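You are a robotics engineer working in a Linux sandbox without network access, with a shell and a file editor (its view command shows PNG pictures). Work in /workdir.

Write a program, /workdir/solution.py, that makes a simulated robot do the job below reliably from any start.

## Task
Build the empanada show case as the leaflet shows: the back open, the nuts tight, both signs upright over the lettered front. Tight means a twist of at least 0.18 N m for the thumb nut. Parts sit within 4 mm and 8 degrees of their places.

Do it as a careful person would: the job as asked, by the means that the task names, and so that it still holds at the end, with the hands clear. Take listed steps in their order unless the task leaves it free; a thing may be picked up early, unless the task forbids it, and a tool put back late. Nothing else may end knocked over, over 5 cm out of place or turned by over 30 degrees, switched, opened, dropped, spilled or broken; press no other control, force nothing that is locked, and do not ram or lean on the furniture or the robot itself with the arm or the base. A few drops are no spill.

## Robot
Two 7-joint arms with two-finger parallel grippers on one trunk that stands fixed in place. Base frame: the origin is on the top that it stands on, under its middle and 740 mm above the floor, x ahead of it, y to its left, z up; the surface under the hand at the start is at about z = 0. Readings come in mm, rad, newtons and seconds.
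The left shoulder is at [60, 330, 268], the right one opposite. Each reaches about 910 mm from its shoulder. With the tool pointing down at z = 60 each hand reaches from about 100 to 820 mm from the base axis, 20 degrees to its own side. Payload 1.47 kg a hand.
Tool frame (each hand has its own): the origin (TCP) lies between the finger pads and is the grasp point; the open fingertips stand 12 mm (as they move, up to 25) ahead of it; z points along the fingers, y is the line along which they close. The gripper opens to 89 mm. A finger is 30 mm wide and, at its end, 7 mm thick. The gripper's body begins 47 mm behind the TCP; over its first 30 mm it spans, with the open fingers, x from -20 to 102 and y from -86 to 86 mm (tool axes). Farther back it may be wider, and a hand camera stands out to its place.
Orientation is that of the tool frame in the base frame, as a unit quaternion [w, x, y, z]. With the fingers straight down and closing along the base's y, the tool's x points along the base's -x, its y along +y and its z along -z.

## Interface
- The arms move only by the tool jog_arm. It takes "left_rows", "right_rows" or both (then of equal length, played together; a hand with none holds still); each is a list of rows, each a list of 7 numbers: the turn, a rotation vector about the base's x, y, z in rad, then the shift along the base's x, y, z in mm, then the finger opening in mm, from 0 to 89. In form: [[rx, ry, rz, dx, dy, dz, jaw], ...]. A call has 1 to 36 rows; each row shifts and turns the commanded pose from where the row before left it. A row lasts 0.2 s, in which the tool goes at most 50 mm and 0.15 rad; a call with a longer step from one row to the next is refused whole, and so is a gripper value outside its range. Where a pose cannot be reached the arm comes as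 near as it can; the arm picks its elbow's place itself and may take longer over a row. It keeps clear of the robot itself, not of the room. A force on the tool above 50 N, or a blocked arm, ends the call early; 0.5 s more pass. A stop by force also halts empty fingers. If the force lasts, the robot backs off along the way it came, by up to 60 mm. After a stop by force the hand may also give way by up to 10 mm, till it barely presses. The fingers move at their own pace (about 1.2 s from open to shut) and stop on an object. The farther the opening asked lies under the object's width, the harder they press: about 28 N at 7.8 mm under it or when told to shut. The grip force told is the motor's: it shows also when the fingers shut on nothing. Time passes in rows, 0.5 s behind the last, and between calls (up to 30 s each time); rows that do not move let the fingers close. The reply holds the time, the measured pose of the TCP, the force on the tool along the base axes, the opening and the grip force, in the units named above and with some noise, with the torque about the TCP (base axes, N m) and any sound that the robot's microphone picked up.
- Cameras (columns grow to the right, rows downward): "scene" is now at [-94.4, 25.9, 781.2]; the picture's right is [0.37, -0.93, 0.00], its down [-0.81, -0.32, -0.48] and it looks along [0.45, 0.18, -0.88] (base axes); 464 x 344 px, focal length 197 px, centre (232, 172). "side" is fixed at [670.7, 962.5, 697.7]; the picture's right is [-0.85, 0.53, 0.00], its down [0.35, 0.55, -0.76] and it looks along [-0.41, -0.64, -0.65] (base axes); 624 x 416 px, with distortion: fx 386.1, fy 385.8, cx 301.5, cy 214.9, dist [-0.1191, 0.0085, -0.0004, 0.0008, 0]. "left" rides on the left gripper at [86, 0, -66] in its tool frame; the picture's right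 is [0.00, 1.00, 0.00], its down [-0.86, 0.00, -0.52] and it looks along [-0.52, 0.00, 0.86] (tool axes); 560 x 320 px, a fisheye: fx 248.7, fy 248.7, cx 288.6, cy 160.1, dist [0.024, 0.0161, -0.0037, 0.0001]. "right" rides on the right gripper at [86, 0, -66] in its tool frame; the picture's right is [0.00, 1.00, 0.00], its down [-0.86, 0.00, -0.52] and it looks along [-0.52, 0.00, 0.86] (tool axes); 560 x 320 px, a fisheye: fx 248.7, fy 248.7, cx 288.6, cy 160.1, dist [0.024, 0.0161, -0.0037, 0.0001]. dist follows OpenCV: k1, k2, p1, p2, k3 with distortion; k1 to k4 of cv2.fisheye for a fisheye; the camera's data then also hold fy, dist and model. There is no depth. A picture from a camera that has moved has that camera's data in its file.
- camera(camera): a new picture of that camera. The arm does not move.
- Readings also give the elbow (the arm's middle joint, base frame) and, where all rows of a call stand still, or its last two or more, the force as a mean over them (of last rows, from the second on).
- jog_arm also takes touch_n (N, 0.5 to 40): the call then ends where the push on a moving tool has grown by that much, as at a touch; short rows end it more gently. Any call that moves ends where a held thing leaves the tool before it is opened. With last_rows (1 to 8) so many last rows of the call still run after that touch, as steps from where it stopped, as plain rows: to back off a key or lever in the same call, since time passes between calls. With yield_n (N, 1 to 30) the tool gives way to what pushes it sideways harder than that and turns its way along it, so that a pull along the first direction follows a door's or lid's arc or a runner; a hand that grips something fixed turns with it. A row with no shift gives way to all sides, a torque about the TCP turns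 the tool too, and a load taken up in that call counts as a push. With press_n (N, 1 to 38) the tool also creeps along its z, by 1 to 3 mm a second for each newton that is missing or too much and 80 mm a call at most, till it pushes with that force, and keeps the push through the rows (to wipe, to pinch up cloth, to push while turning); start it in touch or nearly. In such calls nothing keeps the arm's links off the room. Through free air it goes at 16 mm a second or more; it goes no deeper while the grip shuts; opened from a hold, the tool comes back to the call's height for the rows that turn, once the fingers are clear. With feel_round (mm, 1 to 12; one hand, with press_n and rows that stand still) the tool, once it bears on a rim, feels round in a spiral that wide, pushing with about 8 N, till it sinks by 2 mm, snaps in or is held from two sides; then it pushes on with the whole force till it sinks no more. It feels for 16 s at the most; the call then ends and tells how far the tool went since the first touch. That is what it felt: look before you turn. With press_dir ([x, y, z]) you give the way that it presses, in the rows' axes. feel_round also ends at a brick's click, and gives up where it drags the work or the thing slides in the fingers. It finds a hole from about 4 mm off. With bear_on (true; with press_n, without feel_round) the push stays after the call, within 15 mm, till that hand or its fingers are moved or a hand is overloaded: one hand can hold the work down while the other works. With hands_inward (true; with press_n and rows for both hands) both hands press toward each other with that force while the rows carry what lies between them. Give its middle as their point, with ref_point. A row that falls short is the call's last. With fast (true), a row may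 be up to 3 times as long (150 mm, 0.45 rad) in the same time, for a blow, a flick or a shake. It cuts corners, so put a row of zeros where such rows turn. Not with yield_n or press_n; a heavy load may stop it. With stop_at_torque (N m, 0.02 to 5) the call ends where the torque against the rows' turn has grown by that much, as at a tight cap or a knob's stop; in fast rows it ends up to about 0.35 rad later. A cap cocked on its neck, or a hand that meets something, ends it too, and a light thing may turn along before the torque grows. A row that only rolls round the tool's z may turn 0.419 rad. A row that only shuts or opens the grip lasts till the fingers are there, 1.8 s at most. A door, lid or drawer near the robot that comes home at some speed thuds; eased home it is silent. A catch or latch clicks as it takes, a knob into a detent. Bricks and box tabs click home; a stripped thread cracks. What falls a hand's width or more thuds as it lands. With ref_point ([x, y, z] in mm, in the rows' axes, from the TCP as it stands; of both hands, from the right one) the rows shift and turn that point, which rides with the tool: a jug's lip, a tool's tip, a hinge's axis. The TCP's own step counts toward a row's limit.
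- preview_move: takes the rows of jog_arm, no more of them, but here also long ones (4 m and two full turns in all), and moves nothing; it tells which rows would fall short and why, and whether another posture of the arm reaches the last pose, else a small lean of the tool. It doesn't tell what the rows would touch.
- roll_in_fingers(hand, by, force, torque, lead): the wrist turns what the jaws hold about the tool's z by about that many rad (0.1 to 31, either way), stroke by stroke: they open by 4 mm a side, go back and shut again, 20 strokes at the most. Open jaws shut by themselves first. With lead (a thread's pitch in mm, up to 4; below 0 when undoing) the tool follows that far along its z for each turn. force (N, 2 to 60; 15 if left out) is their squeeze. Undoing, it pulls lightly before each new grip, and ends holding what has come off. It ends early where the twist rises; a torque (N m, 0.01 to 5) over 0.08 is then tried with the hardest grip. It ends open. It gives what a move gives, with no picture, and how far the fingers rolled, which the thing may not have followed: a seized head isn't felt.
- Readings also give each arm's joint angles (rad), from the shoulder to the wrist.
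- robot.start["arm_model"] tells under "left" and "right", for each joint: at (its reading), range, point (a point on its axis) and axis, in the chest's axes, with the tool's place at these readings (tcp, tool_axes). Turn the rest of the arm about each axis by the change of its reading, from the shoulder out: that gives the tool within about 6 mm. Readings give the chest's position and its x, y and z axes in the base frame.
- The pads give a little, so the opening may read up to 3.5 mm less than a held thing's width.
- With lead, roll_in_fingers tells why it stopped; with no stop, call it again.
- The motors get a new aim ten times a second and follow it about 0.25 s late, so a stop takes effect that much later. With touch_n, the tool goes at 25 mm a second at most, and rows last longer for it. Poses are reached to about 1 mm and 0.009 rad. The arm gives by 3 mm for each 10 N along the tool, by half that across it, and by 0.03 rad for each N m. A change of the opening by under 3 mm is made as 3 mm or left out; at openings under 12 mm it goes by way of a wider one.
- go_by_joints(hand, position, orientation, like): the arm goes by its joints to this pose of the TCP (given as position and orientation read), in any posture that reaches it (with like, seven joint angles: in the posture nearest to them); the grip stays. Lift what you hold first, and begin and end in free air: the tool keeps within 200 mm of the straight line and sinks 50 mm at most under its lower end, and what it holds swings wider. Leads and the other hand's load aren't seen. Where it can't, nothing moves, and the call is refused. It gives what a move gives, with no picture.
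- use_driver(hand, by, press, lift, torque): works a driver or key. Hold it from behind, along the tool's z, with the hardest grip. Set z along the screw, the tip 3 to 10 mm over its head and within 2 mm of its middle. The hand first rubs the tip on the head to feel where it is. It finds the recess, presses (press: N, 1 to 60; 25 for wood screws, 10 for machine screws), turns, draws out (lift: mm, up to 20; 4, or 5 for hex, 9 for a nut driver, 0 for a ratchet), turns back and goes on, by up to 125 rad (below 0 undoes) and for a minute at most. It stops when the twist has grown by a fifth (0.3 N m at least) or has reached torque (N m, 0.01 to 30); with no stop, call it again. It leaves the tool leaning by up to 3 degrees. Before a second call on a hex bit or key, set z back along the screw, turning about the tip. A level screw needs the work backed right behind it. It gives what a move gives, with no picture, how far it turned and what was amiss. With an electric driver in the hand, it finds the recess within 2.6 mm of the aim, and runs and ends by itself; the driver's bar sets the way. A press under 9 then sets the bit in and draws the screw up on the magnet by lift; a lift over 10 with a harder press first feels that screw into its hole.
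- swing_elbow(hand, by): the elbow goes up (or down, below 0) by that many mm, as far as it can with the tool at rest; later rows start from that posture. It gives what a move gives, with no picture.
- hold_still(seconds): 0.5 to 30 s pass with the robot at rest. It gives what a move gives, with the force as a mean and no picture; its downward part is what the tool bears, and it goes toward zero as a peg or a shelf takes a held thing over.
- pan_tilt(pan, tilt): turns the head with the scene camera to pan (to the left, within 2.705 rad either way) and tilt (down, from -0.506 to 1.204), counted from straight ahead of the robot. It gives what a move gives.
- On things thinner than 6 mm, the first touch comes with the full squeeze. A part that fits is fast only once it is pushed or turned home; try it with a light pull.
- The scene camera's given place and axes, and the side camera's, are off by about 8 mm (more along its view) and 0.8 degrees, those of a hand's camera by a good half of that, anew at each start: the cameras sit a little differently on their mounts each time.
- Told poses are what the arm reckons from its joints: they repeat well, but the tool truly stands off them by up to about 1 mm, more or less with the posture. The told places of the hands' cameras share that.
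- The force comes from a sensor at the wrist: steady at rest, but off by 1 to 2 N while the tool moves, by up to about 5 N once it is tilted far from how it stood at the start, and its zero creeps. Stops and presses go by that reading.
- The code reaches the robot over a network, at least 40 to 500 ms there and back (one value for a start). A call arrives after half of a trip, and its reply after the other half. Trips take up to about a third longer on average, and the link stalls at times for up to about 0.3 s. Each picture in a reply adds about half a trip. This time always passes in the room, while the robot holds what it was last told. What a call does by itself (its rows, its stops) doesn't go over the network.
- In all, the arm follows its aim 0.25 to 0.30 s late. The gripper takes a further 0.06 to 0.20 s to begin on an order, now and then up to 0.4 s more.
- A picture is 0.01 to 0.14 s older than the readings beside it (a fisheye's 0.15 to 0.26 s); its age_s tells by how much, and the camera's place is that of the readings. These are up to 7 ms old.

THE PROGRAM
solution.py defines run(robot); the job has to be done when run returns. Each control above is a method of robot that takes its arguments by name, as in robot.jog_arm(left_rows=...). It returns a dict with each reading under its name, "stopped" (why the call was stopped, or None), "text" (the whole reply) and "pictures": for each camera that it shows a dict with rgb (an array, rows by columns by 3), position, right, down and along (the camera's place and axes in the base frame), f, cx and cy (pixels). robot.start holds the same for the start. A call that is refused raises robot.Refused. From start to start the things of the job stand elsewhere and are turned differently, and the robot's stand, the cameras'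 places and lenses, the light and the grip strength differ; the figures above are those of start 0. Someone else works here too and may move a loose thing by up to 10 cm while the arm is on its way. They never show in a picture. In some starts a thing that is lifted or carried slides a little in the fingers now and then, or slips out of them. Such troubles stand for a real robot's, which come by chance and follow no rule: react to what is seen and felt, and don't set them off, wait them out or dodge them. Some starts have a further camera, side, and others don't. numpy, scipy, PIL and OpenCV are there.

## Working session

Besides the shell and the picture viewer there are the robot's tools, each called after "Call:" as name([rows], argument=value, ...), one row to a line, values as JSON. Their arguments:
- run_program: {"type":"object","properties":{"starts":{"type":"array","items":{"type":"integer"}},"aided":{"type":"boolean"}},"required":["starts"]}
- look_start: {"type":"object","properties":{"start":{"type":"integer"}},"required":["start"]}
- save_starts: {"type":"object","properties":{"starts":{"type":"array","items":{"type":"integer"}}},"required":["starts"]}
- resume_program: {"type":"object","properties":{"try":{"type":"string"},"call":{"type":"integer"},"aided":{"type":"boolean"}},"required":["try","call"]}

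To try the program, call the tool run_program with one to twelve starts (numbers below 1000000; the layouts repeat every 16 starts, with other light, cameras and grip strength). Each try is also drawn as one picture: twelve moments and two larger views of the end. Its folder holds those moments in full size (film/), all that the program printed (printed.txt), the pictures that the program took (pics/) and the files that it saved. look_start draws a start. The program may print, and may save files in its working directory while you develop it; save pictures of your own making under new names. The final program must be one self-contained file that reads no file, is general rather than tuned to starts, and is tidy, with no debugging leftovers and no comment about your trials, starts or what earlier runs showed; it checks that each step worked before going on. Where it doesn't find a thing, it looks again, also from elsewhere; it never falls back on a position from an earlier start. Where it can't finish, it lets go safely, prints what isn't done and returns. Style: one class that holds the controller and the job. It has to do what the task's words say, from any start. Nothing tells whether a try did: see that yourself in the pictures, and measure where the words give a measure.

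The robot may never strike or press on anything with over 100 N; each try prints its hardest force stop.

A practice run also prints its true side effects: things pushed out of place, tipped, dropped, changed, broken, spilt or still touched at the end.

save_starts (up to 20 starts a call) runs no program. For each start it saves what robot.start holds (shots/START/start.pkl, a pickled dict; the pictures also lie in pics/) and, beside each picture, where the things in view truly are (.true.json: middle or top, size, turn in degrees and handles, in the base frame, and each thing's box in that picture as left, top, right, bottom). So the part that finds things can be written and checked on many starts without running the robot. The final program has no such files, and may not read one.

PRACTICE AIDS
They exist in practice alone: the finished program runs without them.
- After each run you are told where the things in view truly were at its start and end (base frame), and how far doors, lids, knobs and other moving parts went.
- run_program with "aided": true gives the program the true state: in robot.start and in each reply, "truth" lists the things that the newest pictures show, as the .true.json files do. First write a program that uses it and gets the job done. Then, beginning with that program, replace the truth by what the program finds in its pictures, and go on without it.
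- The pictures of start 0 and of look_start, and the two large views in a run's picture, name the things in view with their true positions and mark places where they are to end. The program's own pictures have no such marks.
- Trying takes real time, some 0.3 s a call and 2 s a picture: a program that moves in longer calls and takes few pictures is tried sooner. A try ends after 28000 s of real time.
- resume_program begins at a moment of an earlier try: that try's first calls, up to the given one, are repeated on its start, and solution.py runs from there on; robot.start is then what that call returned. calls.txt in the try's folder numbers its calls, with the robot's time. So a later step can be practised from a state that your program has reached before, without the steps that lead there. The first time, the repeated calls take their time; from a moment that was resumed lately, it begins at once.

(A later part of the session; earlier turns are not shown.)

```bash
cd /workdir && cat src/c_job.py
```

```text
    # ---------------------------------------------------------------- keeping track of things

    def look(self):
        self.call('hold_still', seconds=0.5)
        return self.develop(self.call('camera', camera=self.hand)['pictures'][self.hand], self.tool(), self.read('width'))

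    def identify(self, kind, views, count):
        """Up to so many loose things of a kind, found by colour and borne out by their edges."""
        taken = [('base', self.case)] + [(thing.kind, thing.where) for thing in self.loose]
        parts = [(kind, pose())] + [(part, pose(x, y, SIZE[kind][2])) for part, x, y in RACKS.get(kind, [])]
        found = []
        for score, rough in self.spot(kind, views, taken, count + 2):
            fits = [self.fit(parts, rough @ pose(yaw=turn), views, (8, 8, 0, 0, 0, 0 if kind in ROUND else 4))
                    for turn in (turns(kind) if kind in RACKS else [0])]
            where, quality = max(fits, key=lambda fit: fit[1])
            if score + quality > 0.8:
                found.append((score + quality, where))
        return [Thing(kind, where) for _, where in sorted(found, key=lambda f: -f[0])[:count]]

    def calibrate(self, views):
        """Finds the base, with its front towards the robot, and measures the camera's mount on it."""
        score, base = self.spot('base', views, [])[0]
        if score < 0.4:
            raise Trouble('the base is not in sight')
        base = base @ pose(yaw=180 * (base[:2, 1] @ base[:2, 3] < 0))
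        for turn in (90, 0, -90, 180):
            tool = base @ pose(z=CRUISE - 30, yaw=turn) @ pose(x=-60) @ DOWN
            self.travel(tool)
            views = views + [self.look()]
        self.case = self.align_camera(views, base)

    def survey(self):
        """Looks over the whole table and takes stock of what is not built in yet."""
        views = []
        for x, y, yaw in SURVEY:
            self.travel(pose(x, y, CRUISE + 55, yaw=yaw) @ pose(pitch=12) @ DOWN)
            views.append(self.look())
        if self.case is None:
            self.calibrate(views)
        elif not self.track_case(views):
            self.seek_case(views)
        self.loose = []
        for kind, count in (('roof', 1), ('pane rack', 1), ('post rack', 1), ('sign rack', 1),
                            ('tray', 1), ('tea light', 2), ('nut', 4)):
            count -= len(self.has(kind))
            self.loose += self.identify(kind, views, count) if count else []
        for rack in [thing for thing in self.loose if thing.kind in RACKS]:
            for kind, x, y in RACKS[rack.kind]:
                slot = pose(x, y, SIZE[rack.kind][2])
                where, quality = self.fit(kind, rack.where @ slot, views, (2, 2, 0, 0, 0, 1))
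                if kind in PANES and quality > 0.2:  # glass is hard to see, so it is placed by its rack
                    self.loose.append(Thing(kind, rack.where @ slot, [(rack.kind, inv(slot))]))
                elif quality > 0.55:
                    marks = [(kind, pose()), (rack.kind, inv(slot))] if kind in SIGNS else None
                    self.loose.append(Thing(kind, where, marks))

    def has(self, kind):
        return [thing for thing in self.built if thing.kind == kind]

    def landmarks(self):
        """The parts of the case that show where it stands, as far as it is built."""
        tips = [('rod tip', pose(x, y)) for x, y in RODS]
        if self.has('roof'):
            nuts = [('nut', nut.where) for nut in self.has('nut')]
            return [('roof', pose(z=EAVES))] + nuts + tips[len(nuts):]
        rods = [('rod', place) for _, place in tips if all(apart(place, post.where) > 1 for post in self.has('post'))]
        rings = [] if self.has('tray') else [('ring', pose(x, 0, DECK)) for x in RINGS]
        return [('base', pose())] + tips + rods + rings

    def track_case(self, views, doubt=(3, 3, 0, 0, 0, 1)):
        """Follows small shifts of the case; tells whether it is still there."""
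        where, quality = self.fit(self.landmarks(), self.case, views, doubt)
        if quality > 0.4:
            self.case = where
        return quality > 0.4

    def seek_case(self, views):
        kind, height = ('roof', EAVES) if self.has('roof') else ('base', 0)
        _, rough = self.spot(kind, views, [], floor=height)[0]
        self.case = rough @ pose(z=-height, yaw=180 * (rough[:2, 0] @ self.case[:2, 0] < 0))
        if not self.track_case(views, (8, 8, 0, 0, 0, 4)):
            raise Trouble('the case is not in sight')

    def track_loose(self, thing):
        """Takes a new look at a thing on the table."""
        doubt = (7, 7, 0, 0, 0, 0 if thing.kind in ROUND else 4)
        where, quality = self.fit(thing.marks or thing.kind, thing.where, [self.look()], doubt)
        if quality < 0.35:
            raise Trouble(f'the {thing.kind} is not where it was')
        thing.where = where

    def track_held(self, view):
        """Measures how far the held thing has slid down in the fingers, then masks it out of the view."""
        kind = self.held.kind
        if kind not in PANES + SIGNS:
            doubt = (4, 0, 10, 0, 3, 0) if kind in ('tray', 'roof') else (0, 0, 10, 0, 0, 0)
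            where, quality = self.fit(kind, view.tool @ self.hold @ pose(z=-4), [view], doubt)
            if quality > 0.4:
                self.hold = inv(view.tool) @ where
        self.mask_held(view, kind, self.hold)

    def mask_held(self, view, kind, hold):
        half_x, half_y, height = np.add(SIZE[kind], 1)
        self.hide(view, at(view.tool @ hold, block((-half_x, -half_y, 0), (half_x, half_y, height), 10)))

    # ---------------------------------------------------------------- taking and setting down

    def grasps(self, thing):
        """All ways to take a thing; leaning ones pivot near the low corner of the fingertips."""
        kind = thing.kind
        grasps = [pose(0, HANDLE * (kind == 'roof'), GRASP[kind][0], yaw=turn) for turn in turns(kind)]
        leans = [(30, 8), (42, 8), (54, 8)] if kind == 'post' else []
        leans += [(12, 8), (22, 8), (30, 8), (26, 3), (32, 4)] * (kind in ROUND)
        if self.cramped(thing.where, thing) > 0 or self.berth(at(thing.where, [[0, 0, 250]])) < 100:
            grasps += [grasp @ pose(z=(8 - shift) * np.sin(np.radians(lean)) - 23.5, pitch=side * lean) @ pose(-shift * side, 0, 25)
                       for grasp in grasps for lean, shift in leans for side in (1, -1)]
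        return [thing.where @ grasp @ DOWN for grasp in grasps]

    def take(self, thing):
        """Picks a thing up, looking at it from high up and from close by."""
        kind = thing.kind
        height, width, opening = GRASP[kind]
        lift = 0 if kind in ROUND else 26  # straight up, out of its rack
        self.tried.append(self.go_over(self.grasps(thing), opening, thing, lift))
        grasp = inv(thing.where) @ self.tried[-1]
        hover = pose(z=height - max(top for *_, top in bulk(kind)) - 40)
        self.jaw = opening
        for _ in range(2):
            self.track_loose(thing)
            self.move(thing.where @ grasp @ hover)
        if self.touch(thing.where @ grasp, 5, 5):
            raise Trouble(f'the fingers met something at the {kind}')
        self.grip(width - 9)
        if not self.gripping(kind):
            raise Trouble(f'the fingers missed the {kind}')
        self.loose = [other for other in self.loose if other is not thing]
        missed = (inv(self.tool()) @ thing.where @ grasp)[0, 3]  # the fingers centre it the other way
        self.held, self.hold = thing, pose(x=missed) @ inv(grasp)
        self.move(pose(z=lift) @ self.aim if lift else self.aim @ pose(z=-22), 6)
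        self.rise()

    def release(self):
        """Lets go and draws the hand back."""
        thing, self.held = self.held, None
        self.grip(GRASP[thing.kind][2])
        self.move(self.aim @ pose(z=-30), 15)
        self.rise()

    def fetch(self, kind):
        """Takes a thing of a kind with the fingers straight down, moving it to a free spot first if need be."""
        things = [thing for thing in self.loose if thing.kind == kind]
        if not things:
            raise Trouble(f'no {kind} is in sight')
        thing = min(things, key=lambda thing: apart(thing.where, self.case))
        self.take(thing)
        if self.hold[2, 2] > -0.995:
            self.set_down()
            self.take(thing)

    def cramped(self, spot, ignore=None):
        """How ill a spot on the table suits an upright hand, also once the case stands at its full height."""
        beside = (abs(at(inv(self.case), spot[:3, 3])[:2]) - SIZE['base'][:2]).max()
        low, high = at(spot, [[[0, 0, 0]], [[0, 0, 95]]])
        return (max(0, 45 - self.room(low, ignore)) + max(0, 75 - min(self.room(high, ignore), self.berth(high), beside))
                + self.strain(self.upright(*self.polar(spot)[:2], 30, 0)))

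    def free_spots(self):
        """Poses on open patches of the table: near the hand, and if possible right of the case, out of the panes' way."""
        spots = [pose(x, y) for x, y in block(*BENCH, 30)]
        spots.sort(key=lambda spot: 30 * self.cramped(spot) + apart(spot, self.aim) + 400 * (spot[1, 3] > self.case[1, 3]))
        return [spot @ pose(yaw=turn) for spot in spots[:5] for turn in range(0, 360, 45)]

    def free_nuts(self):
        """Moves the nuts away from the arm's foot and from the case, while the hand can still lean over that."""
        def cost(nut):
            return 100 * sum(apart(nut.where, tool) < 20 for tool in self.tried) - self.polar(nut.where)[1]

        for _ in range(4):
            nuts = [nut for nut in self.loose if nut.kind == 'nut' and self.cramped(nut.where, nut) > 15]
            if nuts:
                self.take(min(nuts, key=cost))
                self.set_down()

    def set_down(self):
        """Stands the held thing on a free patch of the table; a wide or thin one goes back to where it was."""
        thing = self.held
        spots = self.free_spots() if thing.kind in (*ROUND, 'post') else [thing.where]
        thing.where = self.go_over([spot @ inv(self.hold) for spot in spots], GRASP[thing.kind][2]) @ self.hold
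        self.track_held(self.look())
        self.move(pose(z=40) @ thing.where @ inv(self.hold))
        if thing.kind in PANES + SIGNS:
            self.enter(thing.where[2, 3] + 10)
        self.sink(thing.where[2, 3], 2)
        self.loose.append(thing)
        self.release()

    # ---------------------------------------------------------------- building

    def bring(self, place, entry):
        """Carries the held thing to just over the entry, the height at which it first meets the case."""
        kind = self.held.kind
        options = [self.case @ place @ pose(yaw=turn) @ inv(self.hold) for turn in ([0] if kind == 'roof' else turns(kind))]
        place = inv(self.case) @ self.go_over(options, GRASP[kind][2]) @ self.hold
        hover = pose(z=entry + 14 - place[2, 3])
        for close in (False, True)[:1 + (entry + GRASP[kind][0] < CRUISE - 70)]:
            view = self.look()
            self.track_held(view)
            hidden = kind in ('tray', 'roof') or (close and kind == 'tea light')
            if not hidden and not self.track_case([view]):
                raise Trouble('the case is not where it was')
            self.move(hover @ self.case @ place @ inv(self.hold))

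    def above(self, level):
        """How far the held thing's underside is over a level."""
        return (self.tool() @ self.hold)[2, 3] - level

    def sink(self, level, force, step=3):
        """Lowers the held thing till it touches or is a little under a level; tells whether it got there."""
        if self.above(level) > -4:
            self.touch(pose(z=-self.above(level) - 5) @ self.aim, force, step)
        if self.above(level) > 2.5:  # it may have slid in the fingers
            self.track_held(self.look())
        return self.above(level) < 2.5

    def enter(self, entry):
        """Lowers the held thing into the mouth of its place, feeling round where it bears on the rim."""
        for radius in (3, 5):
            if self.sink(entry - 5, 3) or self.sink(entry - 5, 6, 2):
                return
            self.feel(radius)
        if not self.sink(entry - 5, 6, 2):
            raise Trouble(f'the {self.held.kind} found no way in')

    def settle(self, level, nudges=()):
        """Lowers the held thing till it stands on its seat, nudging it where it catches."""
        if self.above(level) > 30:
            self.sink(level + 20, 7, 5)
        start = self.aim
        for nudge in (None, *nudges):
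            if nudge is not None:
                self.move(pose(z=self.aim[2, 3] + 2 - start[2, 3]) @ start @ nudge)
            if self.sink(level, 6, 2):
                if self.above(level) < -3.5:
                    raise Trouble(f'the {self.held.kind} met no seat')
                return
        raise Trouble(f'the {self.held.kind} would not go home')

    def insert(self, place, entry):
        self.bring(place, entry)
        self.enter(entry)
        self.settle(place[2, 3])

    def set_light(self, place):
        self.insert(place, DECK + 6)

    def set_tray(self, place):
        self.bring(place, LEDGE + 9)
        self.settle(LEDGE, [pose(x, y, -10) for x, y in ((2.5, 0), (-2.5, 0), (0, 2.5), (0, -2.5))])

    def set_post(self, place):
        """Threads the post on its rod and brings its foot down inside the bracket at the deck's corner."""
        self.bring(place, ROD_TOP)
        self.enter(ROD_TOP)
        x, y, _ = self.aim[:3, :3].T @ self.case[:3, :3] @ -np.sign(place[:3, 3])  # inward, in the tool's axes
        self.settle(DECK, [pose(roll=-lean * y, pitch=lean * x, yaw=turn)
                           for lean, turn in ((0.6, 0), (0.6, 2), (0.6, -2), (1.1, 0), (-0.5, 0))])

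    def set_pane(self, place):
        """Dips one corner into its slot, slides it to the slot's back, and levels the pane into the other slot."""
        self.bring(place, EAVES + 10)
        half = SIZE[self.held.kind][0]
        corner = self.aim @ self.hold @ pose(x=half)
        corner[2, 3] = EAVES
        slant = np.degrees(4 / half)

        def posed(along, across, height, slant=slant, swing=0):
            return corner @ pose(along, across, height, yaw=swing) @ pose(pitch=slant) @ pose(x=-half) @ inv(self.hold)

        def dipped(tool):
            return at(inv(corner) @ tool @ self.hold, [half, 0, 0])

        self.move(posed(0, 8, 24), 10)
        if not self.touch(posed(0, 8, -6), 2, 3):  # down on the post: the pane may have slid in the fingers
            raise Trouble('the pane met no post')
        self.hold = pose(z=dipped(self.tool())[2]) @ self.hold
        self.move(posed(0, 8, 3))
        self.move(posed(-0.7, 0, 3), 4)
        if not self.touch(posed(9, 0, 3), 2, 1):  # along to the rod, which stands in the post's middle
            raise Trouble('the pane met no rod')
        along = dipped(self.tool())[0] - 5.5
        for across in SEARCH:
            self.move(posed(along, across, 3), 10)
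            if not self.touch(posed(along, across, -4.5), 2, 2):
                break
        else:
            raise Trouble('the pane found no slot')
        self.touch(posed(along + 5, across, -4.5), 2, 1)
        along = dipped(self.aim)[0] - 0.3
        for swing in np.degrees(np.array(SEARCH) / (2 * half)):
            self.move(posed(along, across, -4.5, slant, swing), 2)
            self.touch(posed(along, across, -6, 0, swing), 2.5, 1)
            if at(self.tool() @ self.hold, [-half, 0, 0])[2] < EAVES - 3:
                break
        else:
            raise Trouble('the pane found no second slot')
        self.touch(posed(along - 0.7, across, -25, 0, swing), 4, 3)
        self.settle(DECK)

    def set_roof(self, place):
        """Threads the roof on the rods; it may catch once more where their thread ends."""
        self.bring(place, ROD_TOP)
        self.enter(ROD_TOP)
        for turn in (0, 0.4, -0.8):
            if self.sink(EAVES, 6, 2):
                break
            self.move(self.aim @ pose(yaw=turn))
            self.feel(2)
        self.settle(EAVES)

    def set_sign(self, place):
        """Touches the roof with the sign, which may have slid in the fingers, then puts it in its holder."""
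        self.bring(place, HOLDER_TOP + 8)
        over = self.aim
        self.move(pose(*15 * self.case[:3, 1]) @ over)
        if not self.touch(pose(z=-self.above(ROOF_TOP) - 6) @ self.aim, 2):
            raise Trouble('the sign met no roof')
        self.hold = pose(z=self.above(ROOF_TOP)) @ self.hold
        self.move(pose(z=HOLDER_TOP - ROOF_TOP + 4) @ self.aim)
        self.move(pose(z=self.aim[2, 3] - over[2, 3]) @ over, 10)
        self.enter(HOLDER_TOP)
        self.settle(ROOF_TOP)

    def set_nut(self, place):
        self.bring(place, ROD_TOP)
        for radius in (3, 4, 5):
            self.enter(ROD_TOP)
            over = self.aim
            caught = self.touch(over @ pose(y=4), 2.5, 1)  # a nut that is on its rod can't go sideways
            self.move(over)
            if caught:
                return self.screw(place)
            self.feel(radius)
        raise Trouble('the nut found no rod')

    def screw(self, place):
        """Runs the nut down with long strokes of the wrist and a light grip, then tightens it."""
        nut, self.held = self.held, None
        width = GRASP['nut'][1]
        bearing, distance, *_ = self.polar(self.aim @ self.hold)
        twists = np.arange(-165, 166, 5)
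        fits = [place[1, 3] < 0 or self.upright(bearing, distance, height, t)[:3, 0] @ self.case[:3, 1] < 0.4 for t in twists]
        span = max((list(run) for fit, run in itertools.groupby(zip(twists, fits), key=lambda pair: pair[1]) if fit), key=len)
        first, last = span[-1][0], span[0][0]
        floor = ROOF_TOP + GRASP['nut'][0]
        height = self.tool()[2, 3]

        def stroke(start, end, low, step=23):
            count = int(abs(end - start) / step) + 1
            return [self.upright(bearing, distance, low, t) for t in np.linspace(start, end, count + 1)[1:]]

        with suppress(OutOfReach):
            for _ in range(int(10 * 360 / (first - last))):
                twist, was = self.polar(self.aim)[3], self.aim[2, 3]
                path = [self.aim, pose(z=9) @ self.aim, *stroke(twist, first, was + 9)]
                height = max(floor, height - PITCH * (first - last) / 360)
                path += [self.upright(bearing, distance, height, first)] * 2
                self.follow(path, [width + 8] * (len(path) - 1) + [width - 4])
                tight = not self.follow(stroke(first, last, height), stop_at_torque=0.1)
                if not self.gripping('nut'):
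                    raise Trouble('the nut came off its rod')
                if tight:
                    break
        for _ in range(8):
            reply = self.call('roll_in_fingers', hand=self.hand, by=6, torque=TIGHT, lead=PITCH)
            self.aim = self.tool()
            if 'rose to the torque' in reply['text']:
                self.held = nut
                return
        raise Trouble('the nut never came tight')

    def look_across(self, where, turns):
        """A view of a place from the handiest of some directions."""
        self.go_over([where @ pose(z=CRUISE - where[2, 3], yaw=turn) @ pose(x=-70) @ DOWN for turn in turns], self.jaw)
        return self.look()

    def in_place(self, kind, place):
        """Checks in a picture, and if in doubt in a second one, that a part is where it belongs."""
        for across in (False, True)[kind in PANES:]:
            view = self.look_across(self.case @ place, (90, -90)) if across else self.look()
            self.track_case([view])
            where, quality = self.fit(kind, self.case @ place, [view], (3, 3, 0, 0, 0, 0 if kind in ROUND else 2))
            if quality > 0.5 and apart(where, self.case @ place) < 4:
                return True
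        return False

    def clear_hand(self, kind):
        """Frees the hand after a mishap, setting down what it still holds."""
        if self.held and self.gripping(kind):
            self.rise()
            self.set_down()
        self.held = None
        self.grip(GRASP[kind][2])
        self.rise()

    def attempt(self, kind, place, method):
        self.fetch(kind)
        for again in (False, True, True):
            try:
                method(place)
                break
            except Trouble as trouble:
                if not (self.held and self.gripping(kind)):
                    raise
                print(f'{kind}: {trouble}')
                self.rise()
        else:
            raise Trouble(f'the {kind} would not go in')
        self.release()
        self.built.append(Thing(kind, place))
        if not self.in_place(kind, place):
            print(f'{kind}: it does not show in its place')

    def persist(self, kind, action, *arguments):
        """Tries an action on a kind of thing till it works, taking stock anew after each mishap."""
        self.tried, unsure = [], not any(thing.kind == kind for thing in self.loose)
        for again in range(6):
            try:
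                if again:
                    self.clear_hand(kind)
                if unsure:
                    self.survey()
                return action(*arguments)
            except (Trouble, self.robot.Refused) as trouble:
                print(f'{kind}: {trouble}')
                unsure = not isinstance(trouble, OutOfReach)
        raise Trouble(f'the {kind} is not in place')

    def build_in(self, kind, place, method):
        """One step of the leaflet."""
        self.persist(kind, self.attempt, kind, place, method)

    def steps(self):
        yield from (('tea light', pose(x, 0, DECK), self.set_light) for x in RINGS)
        yield 'tray', pose(z=LEDGE), self.set_tray
        yield from (('post', pose(x, y, DECK), self.set_post) for x, y in RODS)
        yield from (('short pane', pose(x, 0, DECK, yaw=90), self.set_pane) for x in (-RODS[0][0], RODS[0][0]))
        yield 'long pane', pose(0, RODS[0][1], DECK), self.set_pane
        yield 'roof', pose(z=EAVES), self.set_roof
        yield from (('nut', pose(x, y, ROOF_TOP), self.set_nut) for x, y in RODS)
        yield from ((kind, pose(x, y, ROOF_TOP), self.set_sign) for kind, (x, y) in HOLDERS.items())

    def run(self):
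        steps = list(self.steps())
        try:
            self.use('right')
            self.travel(self.upright(-65, 470, CRUISE + 85, 35))
            self.use('left')
            for kind, place, method in steps:
                self.build_in(kind, place, method)
                if kind == 'tray':
                    self.persist('nut', self.free_nuts)
        except (Trouble, self.robot.Refused) as trouble:
            left = [kind for kind, *_ in steps[len(self.built):]]
            with suppress(Trouble, self.robot.Refused):
                self.clear_hand(left[0])
            print(f'Stopped: {trouble}. Not done:', ', '.join(left))
        else:
            print('The show case is built.')


def run(robot):
    Builder(robot).run()
```

```bash
cd /workdir && cat src/dev.py; cat off.py; cat x5.py; cat lg; mkdir -p bak/029 && cp -r src bak/029/
```

```text
# ======================================================================== development wrapper
import pickle, time, traceback
np.set_printoptions(precision=1, suppress=True, linewidth=250)
NAMES = {'roof': 'show case roof', 'tray': 'warming tray', 'tea light': 'tea light', 'nut': 'thumb nut', 'post': 'slotted post',
         'base': 'show case base', 'black sign': 'black flavour sign', 'yellow sign': 'yellow flavour sign',
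         'long pane': 'long pane', 'short pane': 'short pane'}


class Dev(Builder):
    def __init__(s, robot):
        s.log = open('log.txt', 'w'); s.views = []; s.fits = []; s.truth = []; s.known = {}; s.quiet = 0; s.wall = {}; s.t0 = time.time(); s.drop = None
        super().__init__(robot)

    def say(s, *a):
        print('%6.1f' % s.reading['time'], *a, file=s.log, flush=True)

    def call(s, control, **k):
        t0 = time.time()
        try: r = super().call(control, **k); s.wall[control] = s.wall.get(control, 0) + time.time() - t0
        except s.robot.Refused as e:
            s.say('REFUSED', control, e, k.get('position')); raise
        extra = [l for l in r['text'].split('\n') if not l.startswith(('left_', 'right_', 'chest', 'time', 'head', 'stops so far', 'every row', 'left joints allow', 'right joints allow'))]
        extra = [l.split('; the commanded')[0].replace('the force on the tool changed by as much as was asked', 'TOUCH').replace(' (left hand)', '') for l in extra]
        if r.get('truth') is not None:
            s.truth = r['truth']['things'] if isinstance(r['truth'], dict) else r['truth']
        if control not in ('camera', 'hold_still', 'preview_move') or (extra and control != 'camera'):
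            rows = k.get(s.hand + '_rows', [])
            opts = {a: b for a, b in k.items() if a not in ('left_rows', 'right_rows', 'position', 'orientation', 'like', 'hand')}
            t = s.tool(); p = s.polar(t)
            loc = '' if s.case is None or apart(t, s.case) > 150 else 'case%s' % at(inv(s.case), t[:3, 3])[:2]
            s.say('  ', control[:4], len(rows) or '', opts or '', t[:3, 3], loc, 'tw%.0f' % p[3], 'j3 %.2f' % s.read('joint angles')[2], *([s.read('joint angles')] if 'out of reach' in r['text'] else []), 'w', s.read('width'),
                  'F', np.array(s.read('ft_force')), 'T', s.read('torque'), *extra)
        return r

    def look(s):
        v = super().look(); v.index = len(s.views)
        cv2.imwrite('v%03d.png' % v.index, v.lens['rgb'][:, :, ::-1])
        s.views.append(dict(lens={k: x for k, x in v.lens.items() if k != 'rgb'}, tool=v.tool, width=s.read('width'), truth=s.truth, time=s.reading['time'],
                            held=s.held and (s.held.kind, s.hold)))
        if s.held:
            k = s.held.kind; T = [t for t in s.truth if t['name'] == NAMES[k]]
            h = max(b[4] for b in bulk(k)) / 2; c = at(v.tool @ s.hold, [0, 0, h])
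            if T:
                t = min(T, key=lambda t: norm(np.array(t['centre']) - c))
                s.say('   truth in hand', (np.array(t['centre']) - c) @ v.tool[:3, :3], 'tilt', t['tilt'])
        return v

    def fit(s, kind, guess, views, doubt, frame=None):
        w, q = super().fit(kind, guess, views, doubt, frame)
        if s.held and kind == s.held.kind and doubt[2]: frame = guess
        parts = kind; kind = kind if isinstance(kind, str) else 'base' if guess is s.case else kind[0][0]; kind = ('long pane' if abs(parts[0][1][0, 3]) < 1 else 'short pane') if kind == 'pane rack' and len(parts) == 1 else kind
        s.fits.append(dict(parts=parts, kind=kind, guess=guess, views=[v.index for v in views], doubt=doubt, frame=frame, where=w, q=q, mount=s.mount, white=s.white))
        f = guess if frame is None else frame
        d = difference(inv(f) @ guess, inv(f) @ w); e = ''
        T = [t for v in views for t in s.views[v.index]['truth'] if t['name'] == NAMES.get(kind)]
        if T and frame is None:
            t = min(T, key=lambda t: norm(t['centre'][:2] - w[:2, 3])); m = 15 if kind in ROUND else 90
            e = 'vs truth %s %.1f z%.0f tilt %s' % (w[:2, 3] - t['centre'][:2], 0 if kind in ROUND else (heading(w) - t['yaw'] + m / 2) % m - m / 2, t['foot_top_z'][0], t['tilt'])
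        if len(views) == 1 or kind in RACKS or kind == 'base' or kind.endswith('pane'): s.say(' fit#%d' % (len(s.fits) - 1), kind, 'v%d' % views[-1].index, 'q%.2f' % q, w[:2, 3], 'd', d[np.flatnonzero(doubt)], 'HELD' if frame is not None else '', e)
        return w, q

    def go_over(s, tools, opening, ignore=None, lift=0):
        t = super().go_over(tools, opening, ignore, lift)
        s.say(' chose', t[:3, 3], 'slant %.0f twist %.0f room %.0f berth %.0f strain %.0f' % (slant(t), s.polar(t)[3], s.room(at(t, hand_points(opening)), ignore), s.berth(at(t, hand_points(opening))), s.strain(t))); return t

    def follow(s, path, jaws=None, **o):
        """Practice drop: opens the fingers after s.drop rows of a carry."""
        if s.held and s.drop is not None and not o:
            if s.drop < len(path):
                k, s.drop = s.drop, None; w = GRASP[s.held.kind][1]
                path = (list(path) + [path[-1]] * 4)[:k + 4]; s.say('DROP', s.held.kind, path[k][:3, 3])
                held, s.held = s.held, None
                super().follow(path, [s.jaw] * k + [min(89, w + 5)] * 4); s.grip(max(0, w - 9)); s.held = held
                if not s.gripping(held.kind): raise Trouble(f'the {held.kind} left the fingers')
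                return True
            s.drop -= len(path)
        return super().follow(path, jaws, **o)

    def layout(s):
        T = s.robot.start.get('truth') or []; T = T['things'] if isinstance(T, dict) else T
        n = [{(400, 195): 0, (408, 194): 1, (390, 235): 2, (374, 225): 3, (388, 212): 4, (413, 204): 5, (376, 225): 6, (392, 220): 7, (414, 203): 8, (399, 227): 9, (390, 171): 10, (358, 229): 11, (404, 237): 12, (369, 212): 13, (396, 210): 14, (399, 220): 15}.get(tuple(map(int, t['centre'][:2]))) for t in T if t['name'] == 'show case base']
        return n[0]

    def spot(s, kind, *a, **k):
        r = super().spot(kind, *a, **k); s.say(' spot', kind, *['%.2f%s' % (q, w[:2, 3]) for q, w in r]); return r

    def build_in(s, kind, place, method):
        s.say('=====', kind, place[:2, 3])
        try: super().build_in(kind, place, method)
        except Exception:
            print('GAVE UP', kind, traceback.format_exc(limit=-1)[-200:])
            if s.held: s.clear_hand(kind)

    def survey(s):
        n = len(s.views); super().survey(); seen = {}
        for v in s.views[n:]:
            for t in v['truth']: seen[t['name'], tuple(t['centre'])] = t
        for t in seen.values():
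            if t['tilt'] > 3 and t['name'] in NAMES.values(): print('TILTED', t['name'], t['centre'], 'case', at(inv(s.case), t['centre']), t['tilt'], t['foot_top_z'])

    def fetch(s, kind):
        if not any(t.kind == kind for t in s.loose): raise RuntimeError('none in sight')
        super().fetch(kind)

    def steps(s):
        only = ONLY(s.layout()) if callable(ONLY) else ONLY
        return [step for k, step in enumerate(super().steps()) if only is None or k in only]


def run(robot):
    global print
    d = Dev(robot); plain = print
    def print(*a, **k):
        if 'file' not in k: d.say('PRINT', *a)
        plain(*a, **k)
    try: d.run()
    except Exception: print(traceback.format_exc(limit=-2)[-400:])
    d.say('END', 'wall %.0f' % (time.time() - d.t0), {k: int(v) for k, v in d.wall.items()}); plain('built', len(d.built)); plain('end', d.reading['time'], [t.kind for t in d.built][-1:])
    pickle.dump((d.views, d.fits), open('log.pkl', 'wb'))
import os; os.environ["OPENBLAS_NUM_THREADS"]="1"
import sys,time; sys.path.insert(0,'/workdir')
exec(''.join(open('/workdir/src/%s.py'%n).read() for n in ('a_head','b_move','b_see','c_job')))
from data import *
from eng import save
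np.set_printoptions(precision=2,suppress=True,linewidth=220)
START=pickle.load(open('/workdir/shots/0/start.pkl','rb'))
def mk(): return Builder(SimpleNamespace(start=START))
def dv(s,p):
    T=pose(*p['tool'][0]); T[:3,:3]=p['tool'][1]; return s.develop(p,T,p['width'])
def six(T): return np.r_[T[:3,3],np.degrees(Rotation.from_matrix(T[:3,:3]).as_rotvec())]
def xyw(T): return np.r_[T[:2,3],heading(T)]
def draw(s,v,items,sc=2,crop=None):
    im=cv2.resize(np.clip(v.rgb*(0.7+0.4*v.free[...,None]),0,255).astype(np.uint8),None,fx=sc,fy=sc,interpolation=cv2.INTER_CUBIC); c=np.array(im.shape[1::-1])/2
    for kind,T in items:
        p=s.probe(v,kind,T,2)
        if not len(p.points): continue
        o,f=s.peaks(p); c=((p.pixels.min(0)+p.pixels.max(0))/2+.5)*sc
        for u,oo,ff in zip(p.pixels,o,f): cv2.circle(im,tuple(int(round(a)) for a in (u+.5)*sc-.5),1,(0,255,0) if ff and abs(oo)<1 else (255,0,255),-1)
    if crop: im=cv2.getRectSubPix(im,(crop,crop),tuple(map(float,c)))
    return im[::-1,::-1].copy()
class Run:
    def __init__(r,d):
        r.d=glob.glob('/workdir/runs/'+d)[0]; r.views,r.fits=pickle.load(open(r.d+'/log.pkl','rb')); r.s=mk(); r.s.mount=r.fits[-1]['mount']; r.s.white=r.fits[-1]['white']
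    def view(r,i,mask=False):
        m=r.views[i]; v=r.s.develop(dict(m['lens'],rgb=cv2.imread(r.d+'/v%03d.png'%i)[:,:,::-1]),m['tool'],m['width']); v.index=i
        if mask and m['held']: r.s.mask_held(v,*m['held'])
        return v
    def refit(r,k,**o):
        f={**r.fits[k],**o}; return r.s.fit(f.get('parts',f['kind']),f['guess'],[r.view(i,f['frame'] is None) for i in f['views']],f['doubt'],f['frame'])
    def show(r,k,sc=2,crop=None,again=False,which=-1):
        f=r.fits[k]; w,q=r.refit(k) if again else (f['where'],f['q'])
        im=draw(r.s,r.view(f['views'][which],f['frame'] is None),[(f.get('parts',f['kind']),w)],sc,crop); cv2.putText(im,'%s #%d %s %.2f'%(r.d.split('start')[1],k,f['kind'],q),(4,14),0,.5,(0,255,255),1); return im
def terr(r,f,w):
    from types import SimpleNamespace as N
    NAMES = {'roof': 'show case roof', 'tray': 'warming tray', 'tea light': 'tea light', 'nut': 'thumb nut', 'post': 'slotted post','base': 'show case base', 'black sign': 'black flavour sign', 'yellow sign': 'yellow flavour sign','long pane': 'long pane', 'short pane': 'short pane'}
    T=[t for i in f['views'] for t in r.views[i]['truth'] if t['name']==NAMES.get(f['kind'])]
    if not T: return None
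    t=min(T,key=lambda t:norm(t['centre'][:2]-w[:2,3])); return np.r_[w[:2,3]-t['centre'][:2],(heading(w)-t['yaw']+45)%90-45]
def resid(r,k,w=None):
    f=r.fits[k]; w=r.refit(k)[0] if w is None else w; out=[]
    for i in f['views']:
        p=r.s.probe(r.view(i,f['frame'] is None),f.get('parts',f['kind']),w,3); o,fo=r.s.peaks(p)
        if len(o): out.append(np.c_[at(inv(w),p.points),o,fo,p.contrast.max(1),norm(p.points-p.view.told[:3,3],axis=1)/250])
    return np.vstack(out)

def job(s):
    s.use('right'); s.travel(s.upright(-65, 470, CRUISE + 85, 35)); s.use('left')
    steps = list(Builder.steps(s)); n = s.layout(); rng = np.random.default_rng(n)
    def drop(k, lo=4, hi=30):
        kind, place, method = steps[k]; s.say('===== drop', kind); s.tried = []
        try:
            things = [t for t in s.loose if t.kind == kind]
            thing = min(things, key=lambda t: s.cramped(t.where, t))
            s.drop = int(rng.integers(lo, hi)); s.take(thing)
            s.bring(place, 170); s.drop = 0; s.move(s.aim)
        except Exception as e: s.say('->', repr(e))
        s.drop = s.held = None; s.grip(46); s.rise()
    def pics(tag):
        s.say('PICS', tag, len(s.views)); seen = {}
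        for x, y, yaw in SURVEY:
            s.travel(pose(x, y, CRUISE + 55, yaw=yaw) @ pose(pitch=12) @ DOWN); s.look()
            for t in s.truth: seen[t['name'], tuple(t['centre'])] = t
        for t in seen.values(): s.say('TRUE', t['name'], t['centre'], at(inv(s.case), t['centre']), 'yaw', t['yaw'], 'tilt', t['tilt'], t['foot_top_z'])
    s.survey()
    if n == 3:
        s.persist('nut', s.free_nuts); print('nuts', [(t.where[:2, 3], int(s.cramped(t.where, t))) for t in s.loose if t.kind == 'nut'])
    elif n == 7:
        for k in (3, 4, 5, 6): s.build_in(*steps[k])
    elif n % 2 == 0:
        drop(0, 8, 28); drop(1, 8, 28); drop(15, 8); drop(16, 8); drop(11, 8); drop(12, 8); pics('small')
        drop(3); drop(4, 10); drop(5, 12, 36); drop(6, 12, 36); pics('posts')
    else:
        for k in (2, 3, 4, 5, 6): s.build_in(*steps[k])
        drop(7, 6, 26); pics('pane'); drop(8, 6, 32); drop(9, 6, 30); pics('panes')
Dev.run = job
#!/bin/bash
sed -E -e 's/left joints allow a turn about the tool.s z of: \[[^]]*\]//; s/  */ /g; s/\[ /[/g; s/j3 [-0-9.]* //; s/\{.touch_n.: ([0-9.]*)\}/t\1/; s/stopped in row/stop/; s/, /,/g; s/jog_ //' "$@" | grep -v -E "fit#[0-9]* [a-z]* rack| spot "
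```

View /workdir/start0/pics/000_side.png

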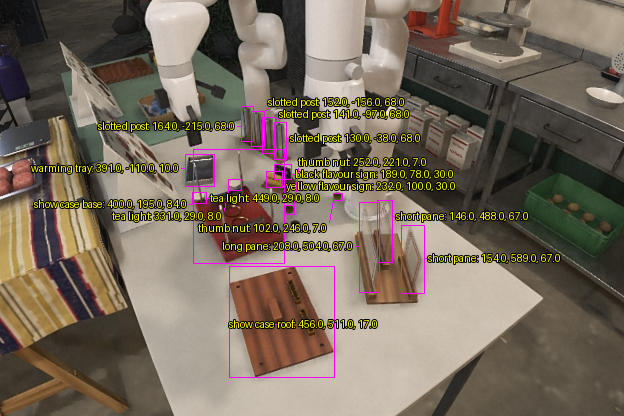

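```bash
cd /workdir && ls runs/029_start48 | head -80 | tr '\n' ' '; echo; for r in 48 36 38 56 58 21 25 63 29; do echo "== $r"; grep -E "DROP|PICS" runs/029_start$r/log.txt | cut -c1-100; done; cat show.py; cat eng.py | grep -n "def save" -A14
```

```text
calls.txt film film.png log.pkl log.txt pics printed.txt solution.py v000.png v001.png v002.png v003.png v004.png v005.png v006.png v007.png v008.png v009.png v010.png v011.png v012.png v013.png v014.png v015.png v016.png v017.png v018.png v019.png v020.png v021.png v022.png v023.png v024.png v025.png v026.png v027.png v028.png v029.png v030.png v031.png v032.png v033.png v034.png v035.png v036.png v037.png v038.png v039.png v040.png v041.png v042.png v043.png v044.png v045.png v046.png v047.png 
== 48
 115.6 DROP tea light [400.8 222.7 214.6]
 144.9 DROP tea light [397.9 169.8 249.6]
 164.6 DROP black sign [349.4 239.  315. ]
 184.6 DROP yellow sign [277.4 115.3 315. ]
 208.8 DROP nut [321.6 197.4 315. ]
 229.6 DROP nut [202.7 142.7 240. ]
 234.5 PICS small 26
 275.3 DROP post [140.7 -96.1 174.2]
 315.4 PICS posts 41
== 36
 122.2 DROP black sign [277.  174.3 315. ]
 145.1 DROP yellow sign [234.3 117.5 315. ]
 174.8 DROP nut [345.1  99.1 248.2]
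 207.0 DROP nut [466.  128.5 214.5]
 212.5 PICS small 25
 262.2 DROP post [344.8 101.2 288.3]
 285.8 DROP post [ 272.2 -212.3  315. ]
 306.0 DROP post [400.1  80.6 315. ]
 334.2 DROP post [308.3 302.  289.4]
 339.3 PICS posts 42
== 38
 115.1 DROP tea light [405.9 199.9 315. ]
 143.2 DROP tea light [378.5 177.5 315. ]
 166.1 DROP black sign [320.  258.8 315. ]
 190.5 DROP yellow sign [316.6 149.9 315. ]
 223.9 DROP nut [331.7 113.5 247.8]
 254.7 DROP nut [386.6 127.6 315. ]
 261.1 PICS small 24
 311.5 DROP post [304.7  59.2 315. ]
 340.7 DROP post [309.6  35.3 315. ]
 366.4 DROP post [335.4  82.9 315. ]
 399.4 DROP post [301.4 316.8 287.6]
 405.1 PICS posts 40
== 56
 114.5 DROP black sign [240.8 116.2 315. ]
 151.3 DROP nut [269.5 224.5 315. ]
 174.4 DROP nut [374.9 217.3 315. ]
 180.5 PICS small 22
 223.0 DROP post [346.2 104.  315. ]
 250.0 DROP post [470.8  97.7 288.6]
 271.6 DROP post [463.3 223.8 315. ]
 301.8 DROP post [355.1 307.2 290.6]
 307.0 PICS posts 39
== 58
 113.5 DROP tea light [393.2 178.1 315. ]
 149.3 DROP tea light [385.3 142.6 214.3]
 170.8 DROP black sign [231.3  88.9 315. ]
 194.6 DROP yellow sign [240.7  57.7 315. ]
 230.2 DROP nut [311.1  84.2 215.1]
 265.0 DROP nut [432.6  60.5 214.5]
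 271.1 PICS small 29
 330.6 DROP post [308.4  84.  315. ]
 381.7 PICS posts 44
== 21
 328.2 DROP short pane [386.5 413.3 315. ]
 334.1 PICS pane 38
 374.1 DROP short pane [409.8 112.3 315. ]
 393.7 DROP long pane [255.6 570.5 209.4]
 398.2 PICS panes 49
== 25
 394.9 DROP short pane [254.5 526.6 315. ]
 402.3 PICS pane 48
 449.1 DROP short pane [379.2 125.4 315. ]
 478.9 DROP long pane [338.  235.5 289. ]
 484.3 PICS panes 60
== 63
 341.1 DROP short pane [409.3 320.8 289. ]
 346.6 PICS pane 39
 389.5 DROP short pane [397.2 157.9 315. ]
 412.1 DROP long pane [336.1 381.3 315. ]
 419.1 PICS panes 50
== 29
 406.9 DROP short pane [382.5 340.5 315. ]
 413.9 PICS pane 55
 463.4 DROP short pane [354.8 111.4 289. ]
 482.8 DROP long pane [355.8 355.4 315. ]
 490.2 PICS panes 67
import sys,cv2,numpy as np
# show.py out cols scale files...   (hand pictures are turned upright)
out,cols,sc=sys.argv[1],int(sys.argv[2]),float(sys.argv[3])
ims=[]
for f in sys.argv[4:]:
    i=cv2.imread(f)
    if i.shape[:2]==(320,560): i=i[::-1,::-1]
    i=cv2.resize(i,None,fx=sc,fy=sc,interpolation=cv2.INTER_CUBIC)
    cv2.putText(i,f.split('/')[-1][:-4],(5,16),0,0.55,(0,255,255),1)
    ims.append(i)
h=max(i.shape[0] for i in ims); w=max(i.shape[1] for i in ims)
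M=np.zeros(((len(ims)+cols-1)//cols*h,cols*w,3),np.uint8)
for k,i in enumerate(ims): M[(k//cols)*h:(k//cols)*h+i.shape[0],(k%cols)*w:(k%cols)*w+i.shape[1]]=i
cv2.imwrite(out,M)
52:def save(name,ims,cols):
53-    h=max(i.shape[0] for i in ims); w=max(i.shape[1] for i in ims)
54-    M=np.zeros(((len(ims)+cols-1)//cols*h,cols*w,3),np.uint8)
55-    for k,i in enumerate(ims): M[(k//cols)*h:(k//cols)*h+i.shape[0],(k%cols)*w:(k%cols)*w+i.shape[1]]=np.clip(i,0,255)
56-    cv2.imwrite(name,M[:,:,::-1])
57-def grid(im,w,h,st,major=10,gain=1.0):
58-    im=np.ascontiguousarray(np.clip(im*gain,0,255).astype(np.uint8))
59-    for a in np.arange(-(w/2//major)*major,w/2,major):
60-        for b in np.arange(-(h/2//major)*major,h/2,major):
61-            cv2.circle(im,(int(round((a+w/2)/st-.5)),int(round((b+h/2)/st-.5))),2 if(a==0 and b==0) else 1,(0,255,255),-1)
62-    return im
```

```bash
cd /workdir && python3 show.py v/a.png 2 1.5 runs/029_start38/v0{41,42,43,44,45,46}.png; grep -A22 "PICS posts" runs/029_start38/log.txt | grep -v "go_b" | head -0; grep TRUE runs/029_start38/log.txt | tail -22 | cut -c1-150
```

```text
 292.4 TRUE short pane [157.0, 575.0, 67.0] [-377.8 -166.5   67. ] yaw -79.0 tilt 0 [8.0, 126.0]
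 292.4 TRUE show case roof [423.0, 542.0, 17.0] [-305.9   91.7   17. ] yaw -70.0 tilt 0 [0.0, 34.0]
 292.4 TRUE black flavour sign [326.0, 182.0, 49.0] [ 35.9 -57.4  49. ] yaw 104.0 tilt 172 [27.0, 71.0]
 292.4 TRUE yellow flavour sign [294.0, -25.0, 3.0] [ 235.9 -119.6    3. ] yaw 62.0 tilt 90 [0.0, 6.0]
 292.4 TRUE thumb nut [170.0, 375.0, 7.0] [-178.1 -183.2    7. ] yaw -75.0 tilt 0 [0.0, 13.0]
 292.4 TRUE thumb nut [433.0, 137.0, 34.0] [96.2 41.8 34. ] yaw -49.0 tilt 180 [27.0, 40.0]
 438.2 TRUE show case base [376.0, 225.0, 84.0] [ 0.1 -1.9 84. ] yaw -81.0 tilt 0 [0.0, 167.0]
 438.2 TRUE tea light [425.0, 254.0, 35.0] [-21.2  50.9  35. ] yaw 9.0 tilt 0 [27.0, 43.0]
 438.2 TRUE tea light [553.0, 257.0, 8.0] [ -5.1 177.9   8. ] yaw -100.0 tilt 0 [0.0, 16.0]
 438.2 TRUE warming tray [291.0, -137.0, 10.0] [ 345.3 -140.1   10. ] yaw -97.0 tilt 0 [0.0, 20.0]
 438.2 TRUE slotted post [299.0, 316.0, 94.0] [-101.4  -64.5   94. ] yaw -20.0 tilt 1 [34.0, 154.0]
 438.2 TRUE slotted post [326.0, 76.0, 60.0] [140.  -73.6  60. ] yaw -3.0 tilt 0 [0.0, 120.0]
 438.2 TRUE slotted post [385.0, -22.0, 12.0] [245.7 -29.9  12. ] yaw 44.0 tilt 90 [0.0, 24.0]
 438.2 TRUE slotted post [384.0, 72.0, 29.0] [152.6 -16.9  29. ] yaw 35.0 tilt 75 [0.0, 58.0]
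 438.2 TRUE long pane [254.0, 547.0, 67.0] [-336.5  -74.4   67. ] yaw -79.0 tilt 0 [8.0, 126.0]
 438.2 TRUE short pane [218.0, 495.0, 67.0] [-290.5 -117.8   67. ] yaw -79.0 tilt 0 [8.0, 126.0]
 438.2 TRUE short pane [157.0, 575.0, 67.0] [-378.7 -166.2   67. ] yaw -79.0 tilt 0 [8.0, 126.0]
 438.2 TRUE show case roof [423.0, 542.0, 17.0] [-306.3   91.9   17. ] yaw -70.0 tilt 0 [0.0, 34.0]
 438.2 TRUE black flavour sign [326.0, 182.0, 49.0] [ 35.2 -57.8  49. ] yaw 104.0 tilt 172 [27.0, 71.0]
 438.2 TRUE yellow flavour sign [294.0, -25.0, 3.0] [ 235.  -120.4    3. ] yaw 62.0 tilt 90 [0.0, 6.0]
 438.2 TRUE thumb nut [170.0, 375.0, 7.0] [-179.  -183.2    7. ] yaw -75.0 tilt 0 [0.0, 13.0]
 438.2 TRUE thumb nut [433.0, 137.0, 34.0] [95.6 41.3 34. ] yaw -49.0 tilt 180 [27.0, 40.0]
```

View /workdir/v/a.png

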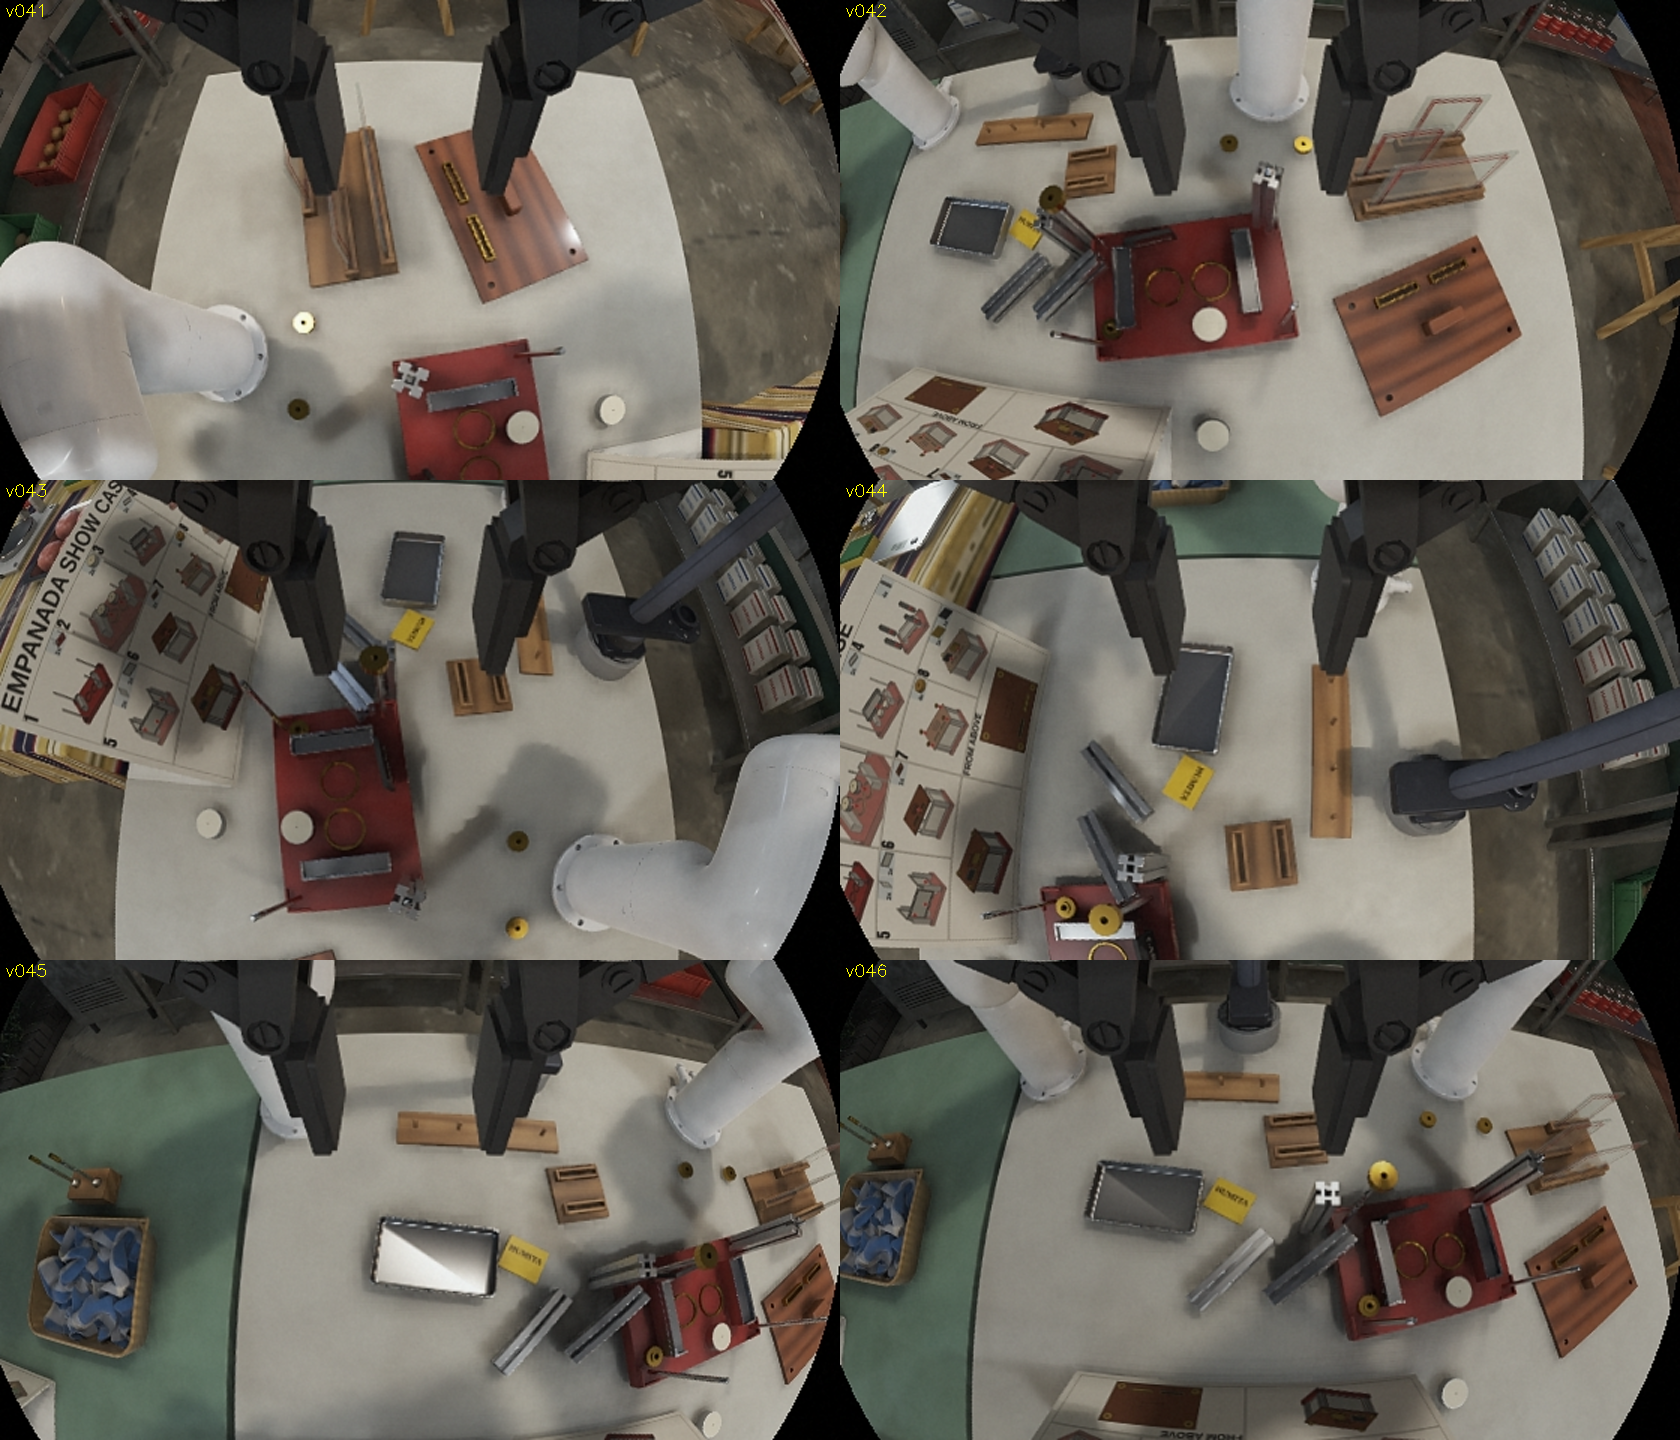

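```bash
cd /workdir && python3 show.py v/a.png 2 1.5 runs/029_start25/v0{61,62,63,66}.png runs/029_start29/v0{68,69}.png; for r in 25 29; do grep TRUE runs/029_start$r/log.txt | tail -22 | grep pane | cut -c1-150; done
```

```text
 431.5 TRUE short pane [524.0, 557.0, 21.0] [-348.1   67.9   21. ] yaw -132.0 tilt 101 [0.0, 41.0]
 515.0 TRUE long pane [340.0, 244.0, 188.0] [ -8.6 -61.5 188. ] yaw -100.0 tilt 15 [107.0, 269.0]
 515.0 TRUE short pane [457.0, -33.0, 13.0] [245.5  99.3  13. ] yaw -5.0 tilt 80 [0.0, 25.0]
 515.0 TRUE short pane [524.0, 557.0, 21.0] [-347.5   68.8   21. ] yaw -132.0 tilt 101 [0.0, 41.0]
 440.9 TRUE short pane [360.0, 361.0, 47.0] [-146.7  -28.3   47. ] yaw 135.0 tilt 40 [0.0, 93.0]
 518.1 TRUE long pane [379.0, 432.0, 43.0] [-219.   -19.3   43. ] yaw -179.0 tilt 67 [17.0, 70.0]
 518.1 TRUE short pane [355.0, 110.0, 86.0] [103.3   0.3  86. ] yaw 172.0 tilt 0 [27.0, 145.0]
 518.1 TRUE short pane [368.0, 355.0, 47.0] [-141.2  -19.8   47. ] yaw 147.0 tilt 40 [0.0, 93.0]
```

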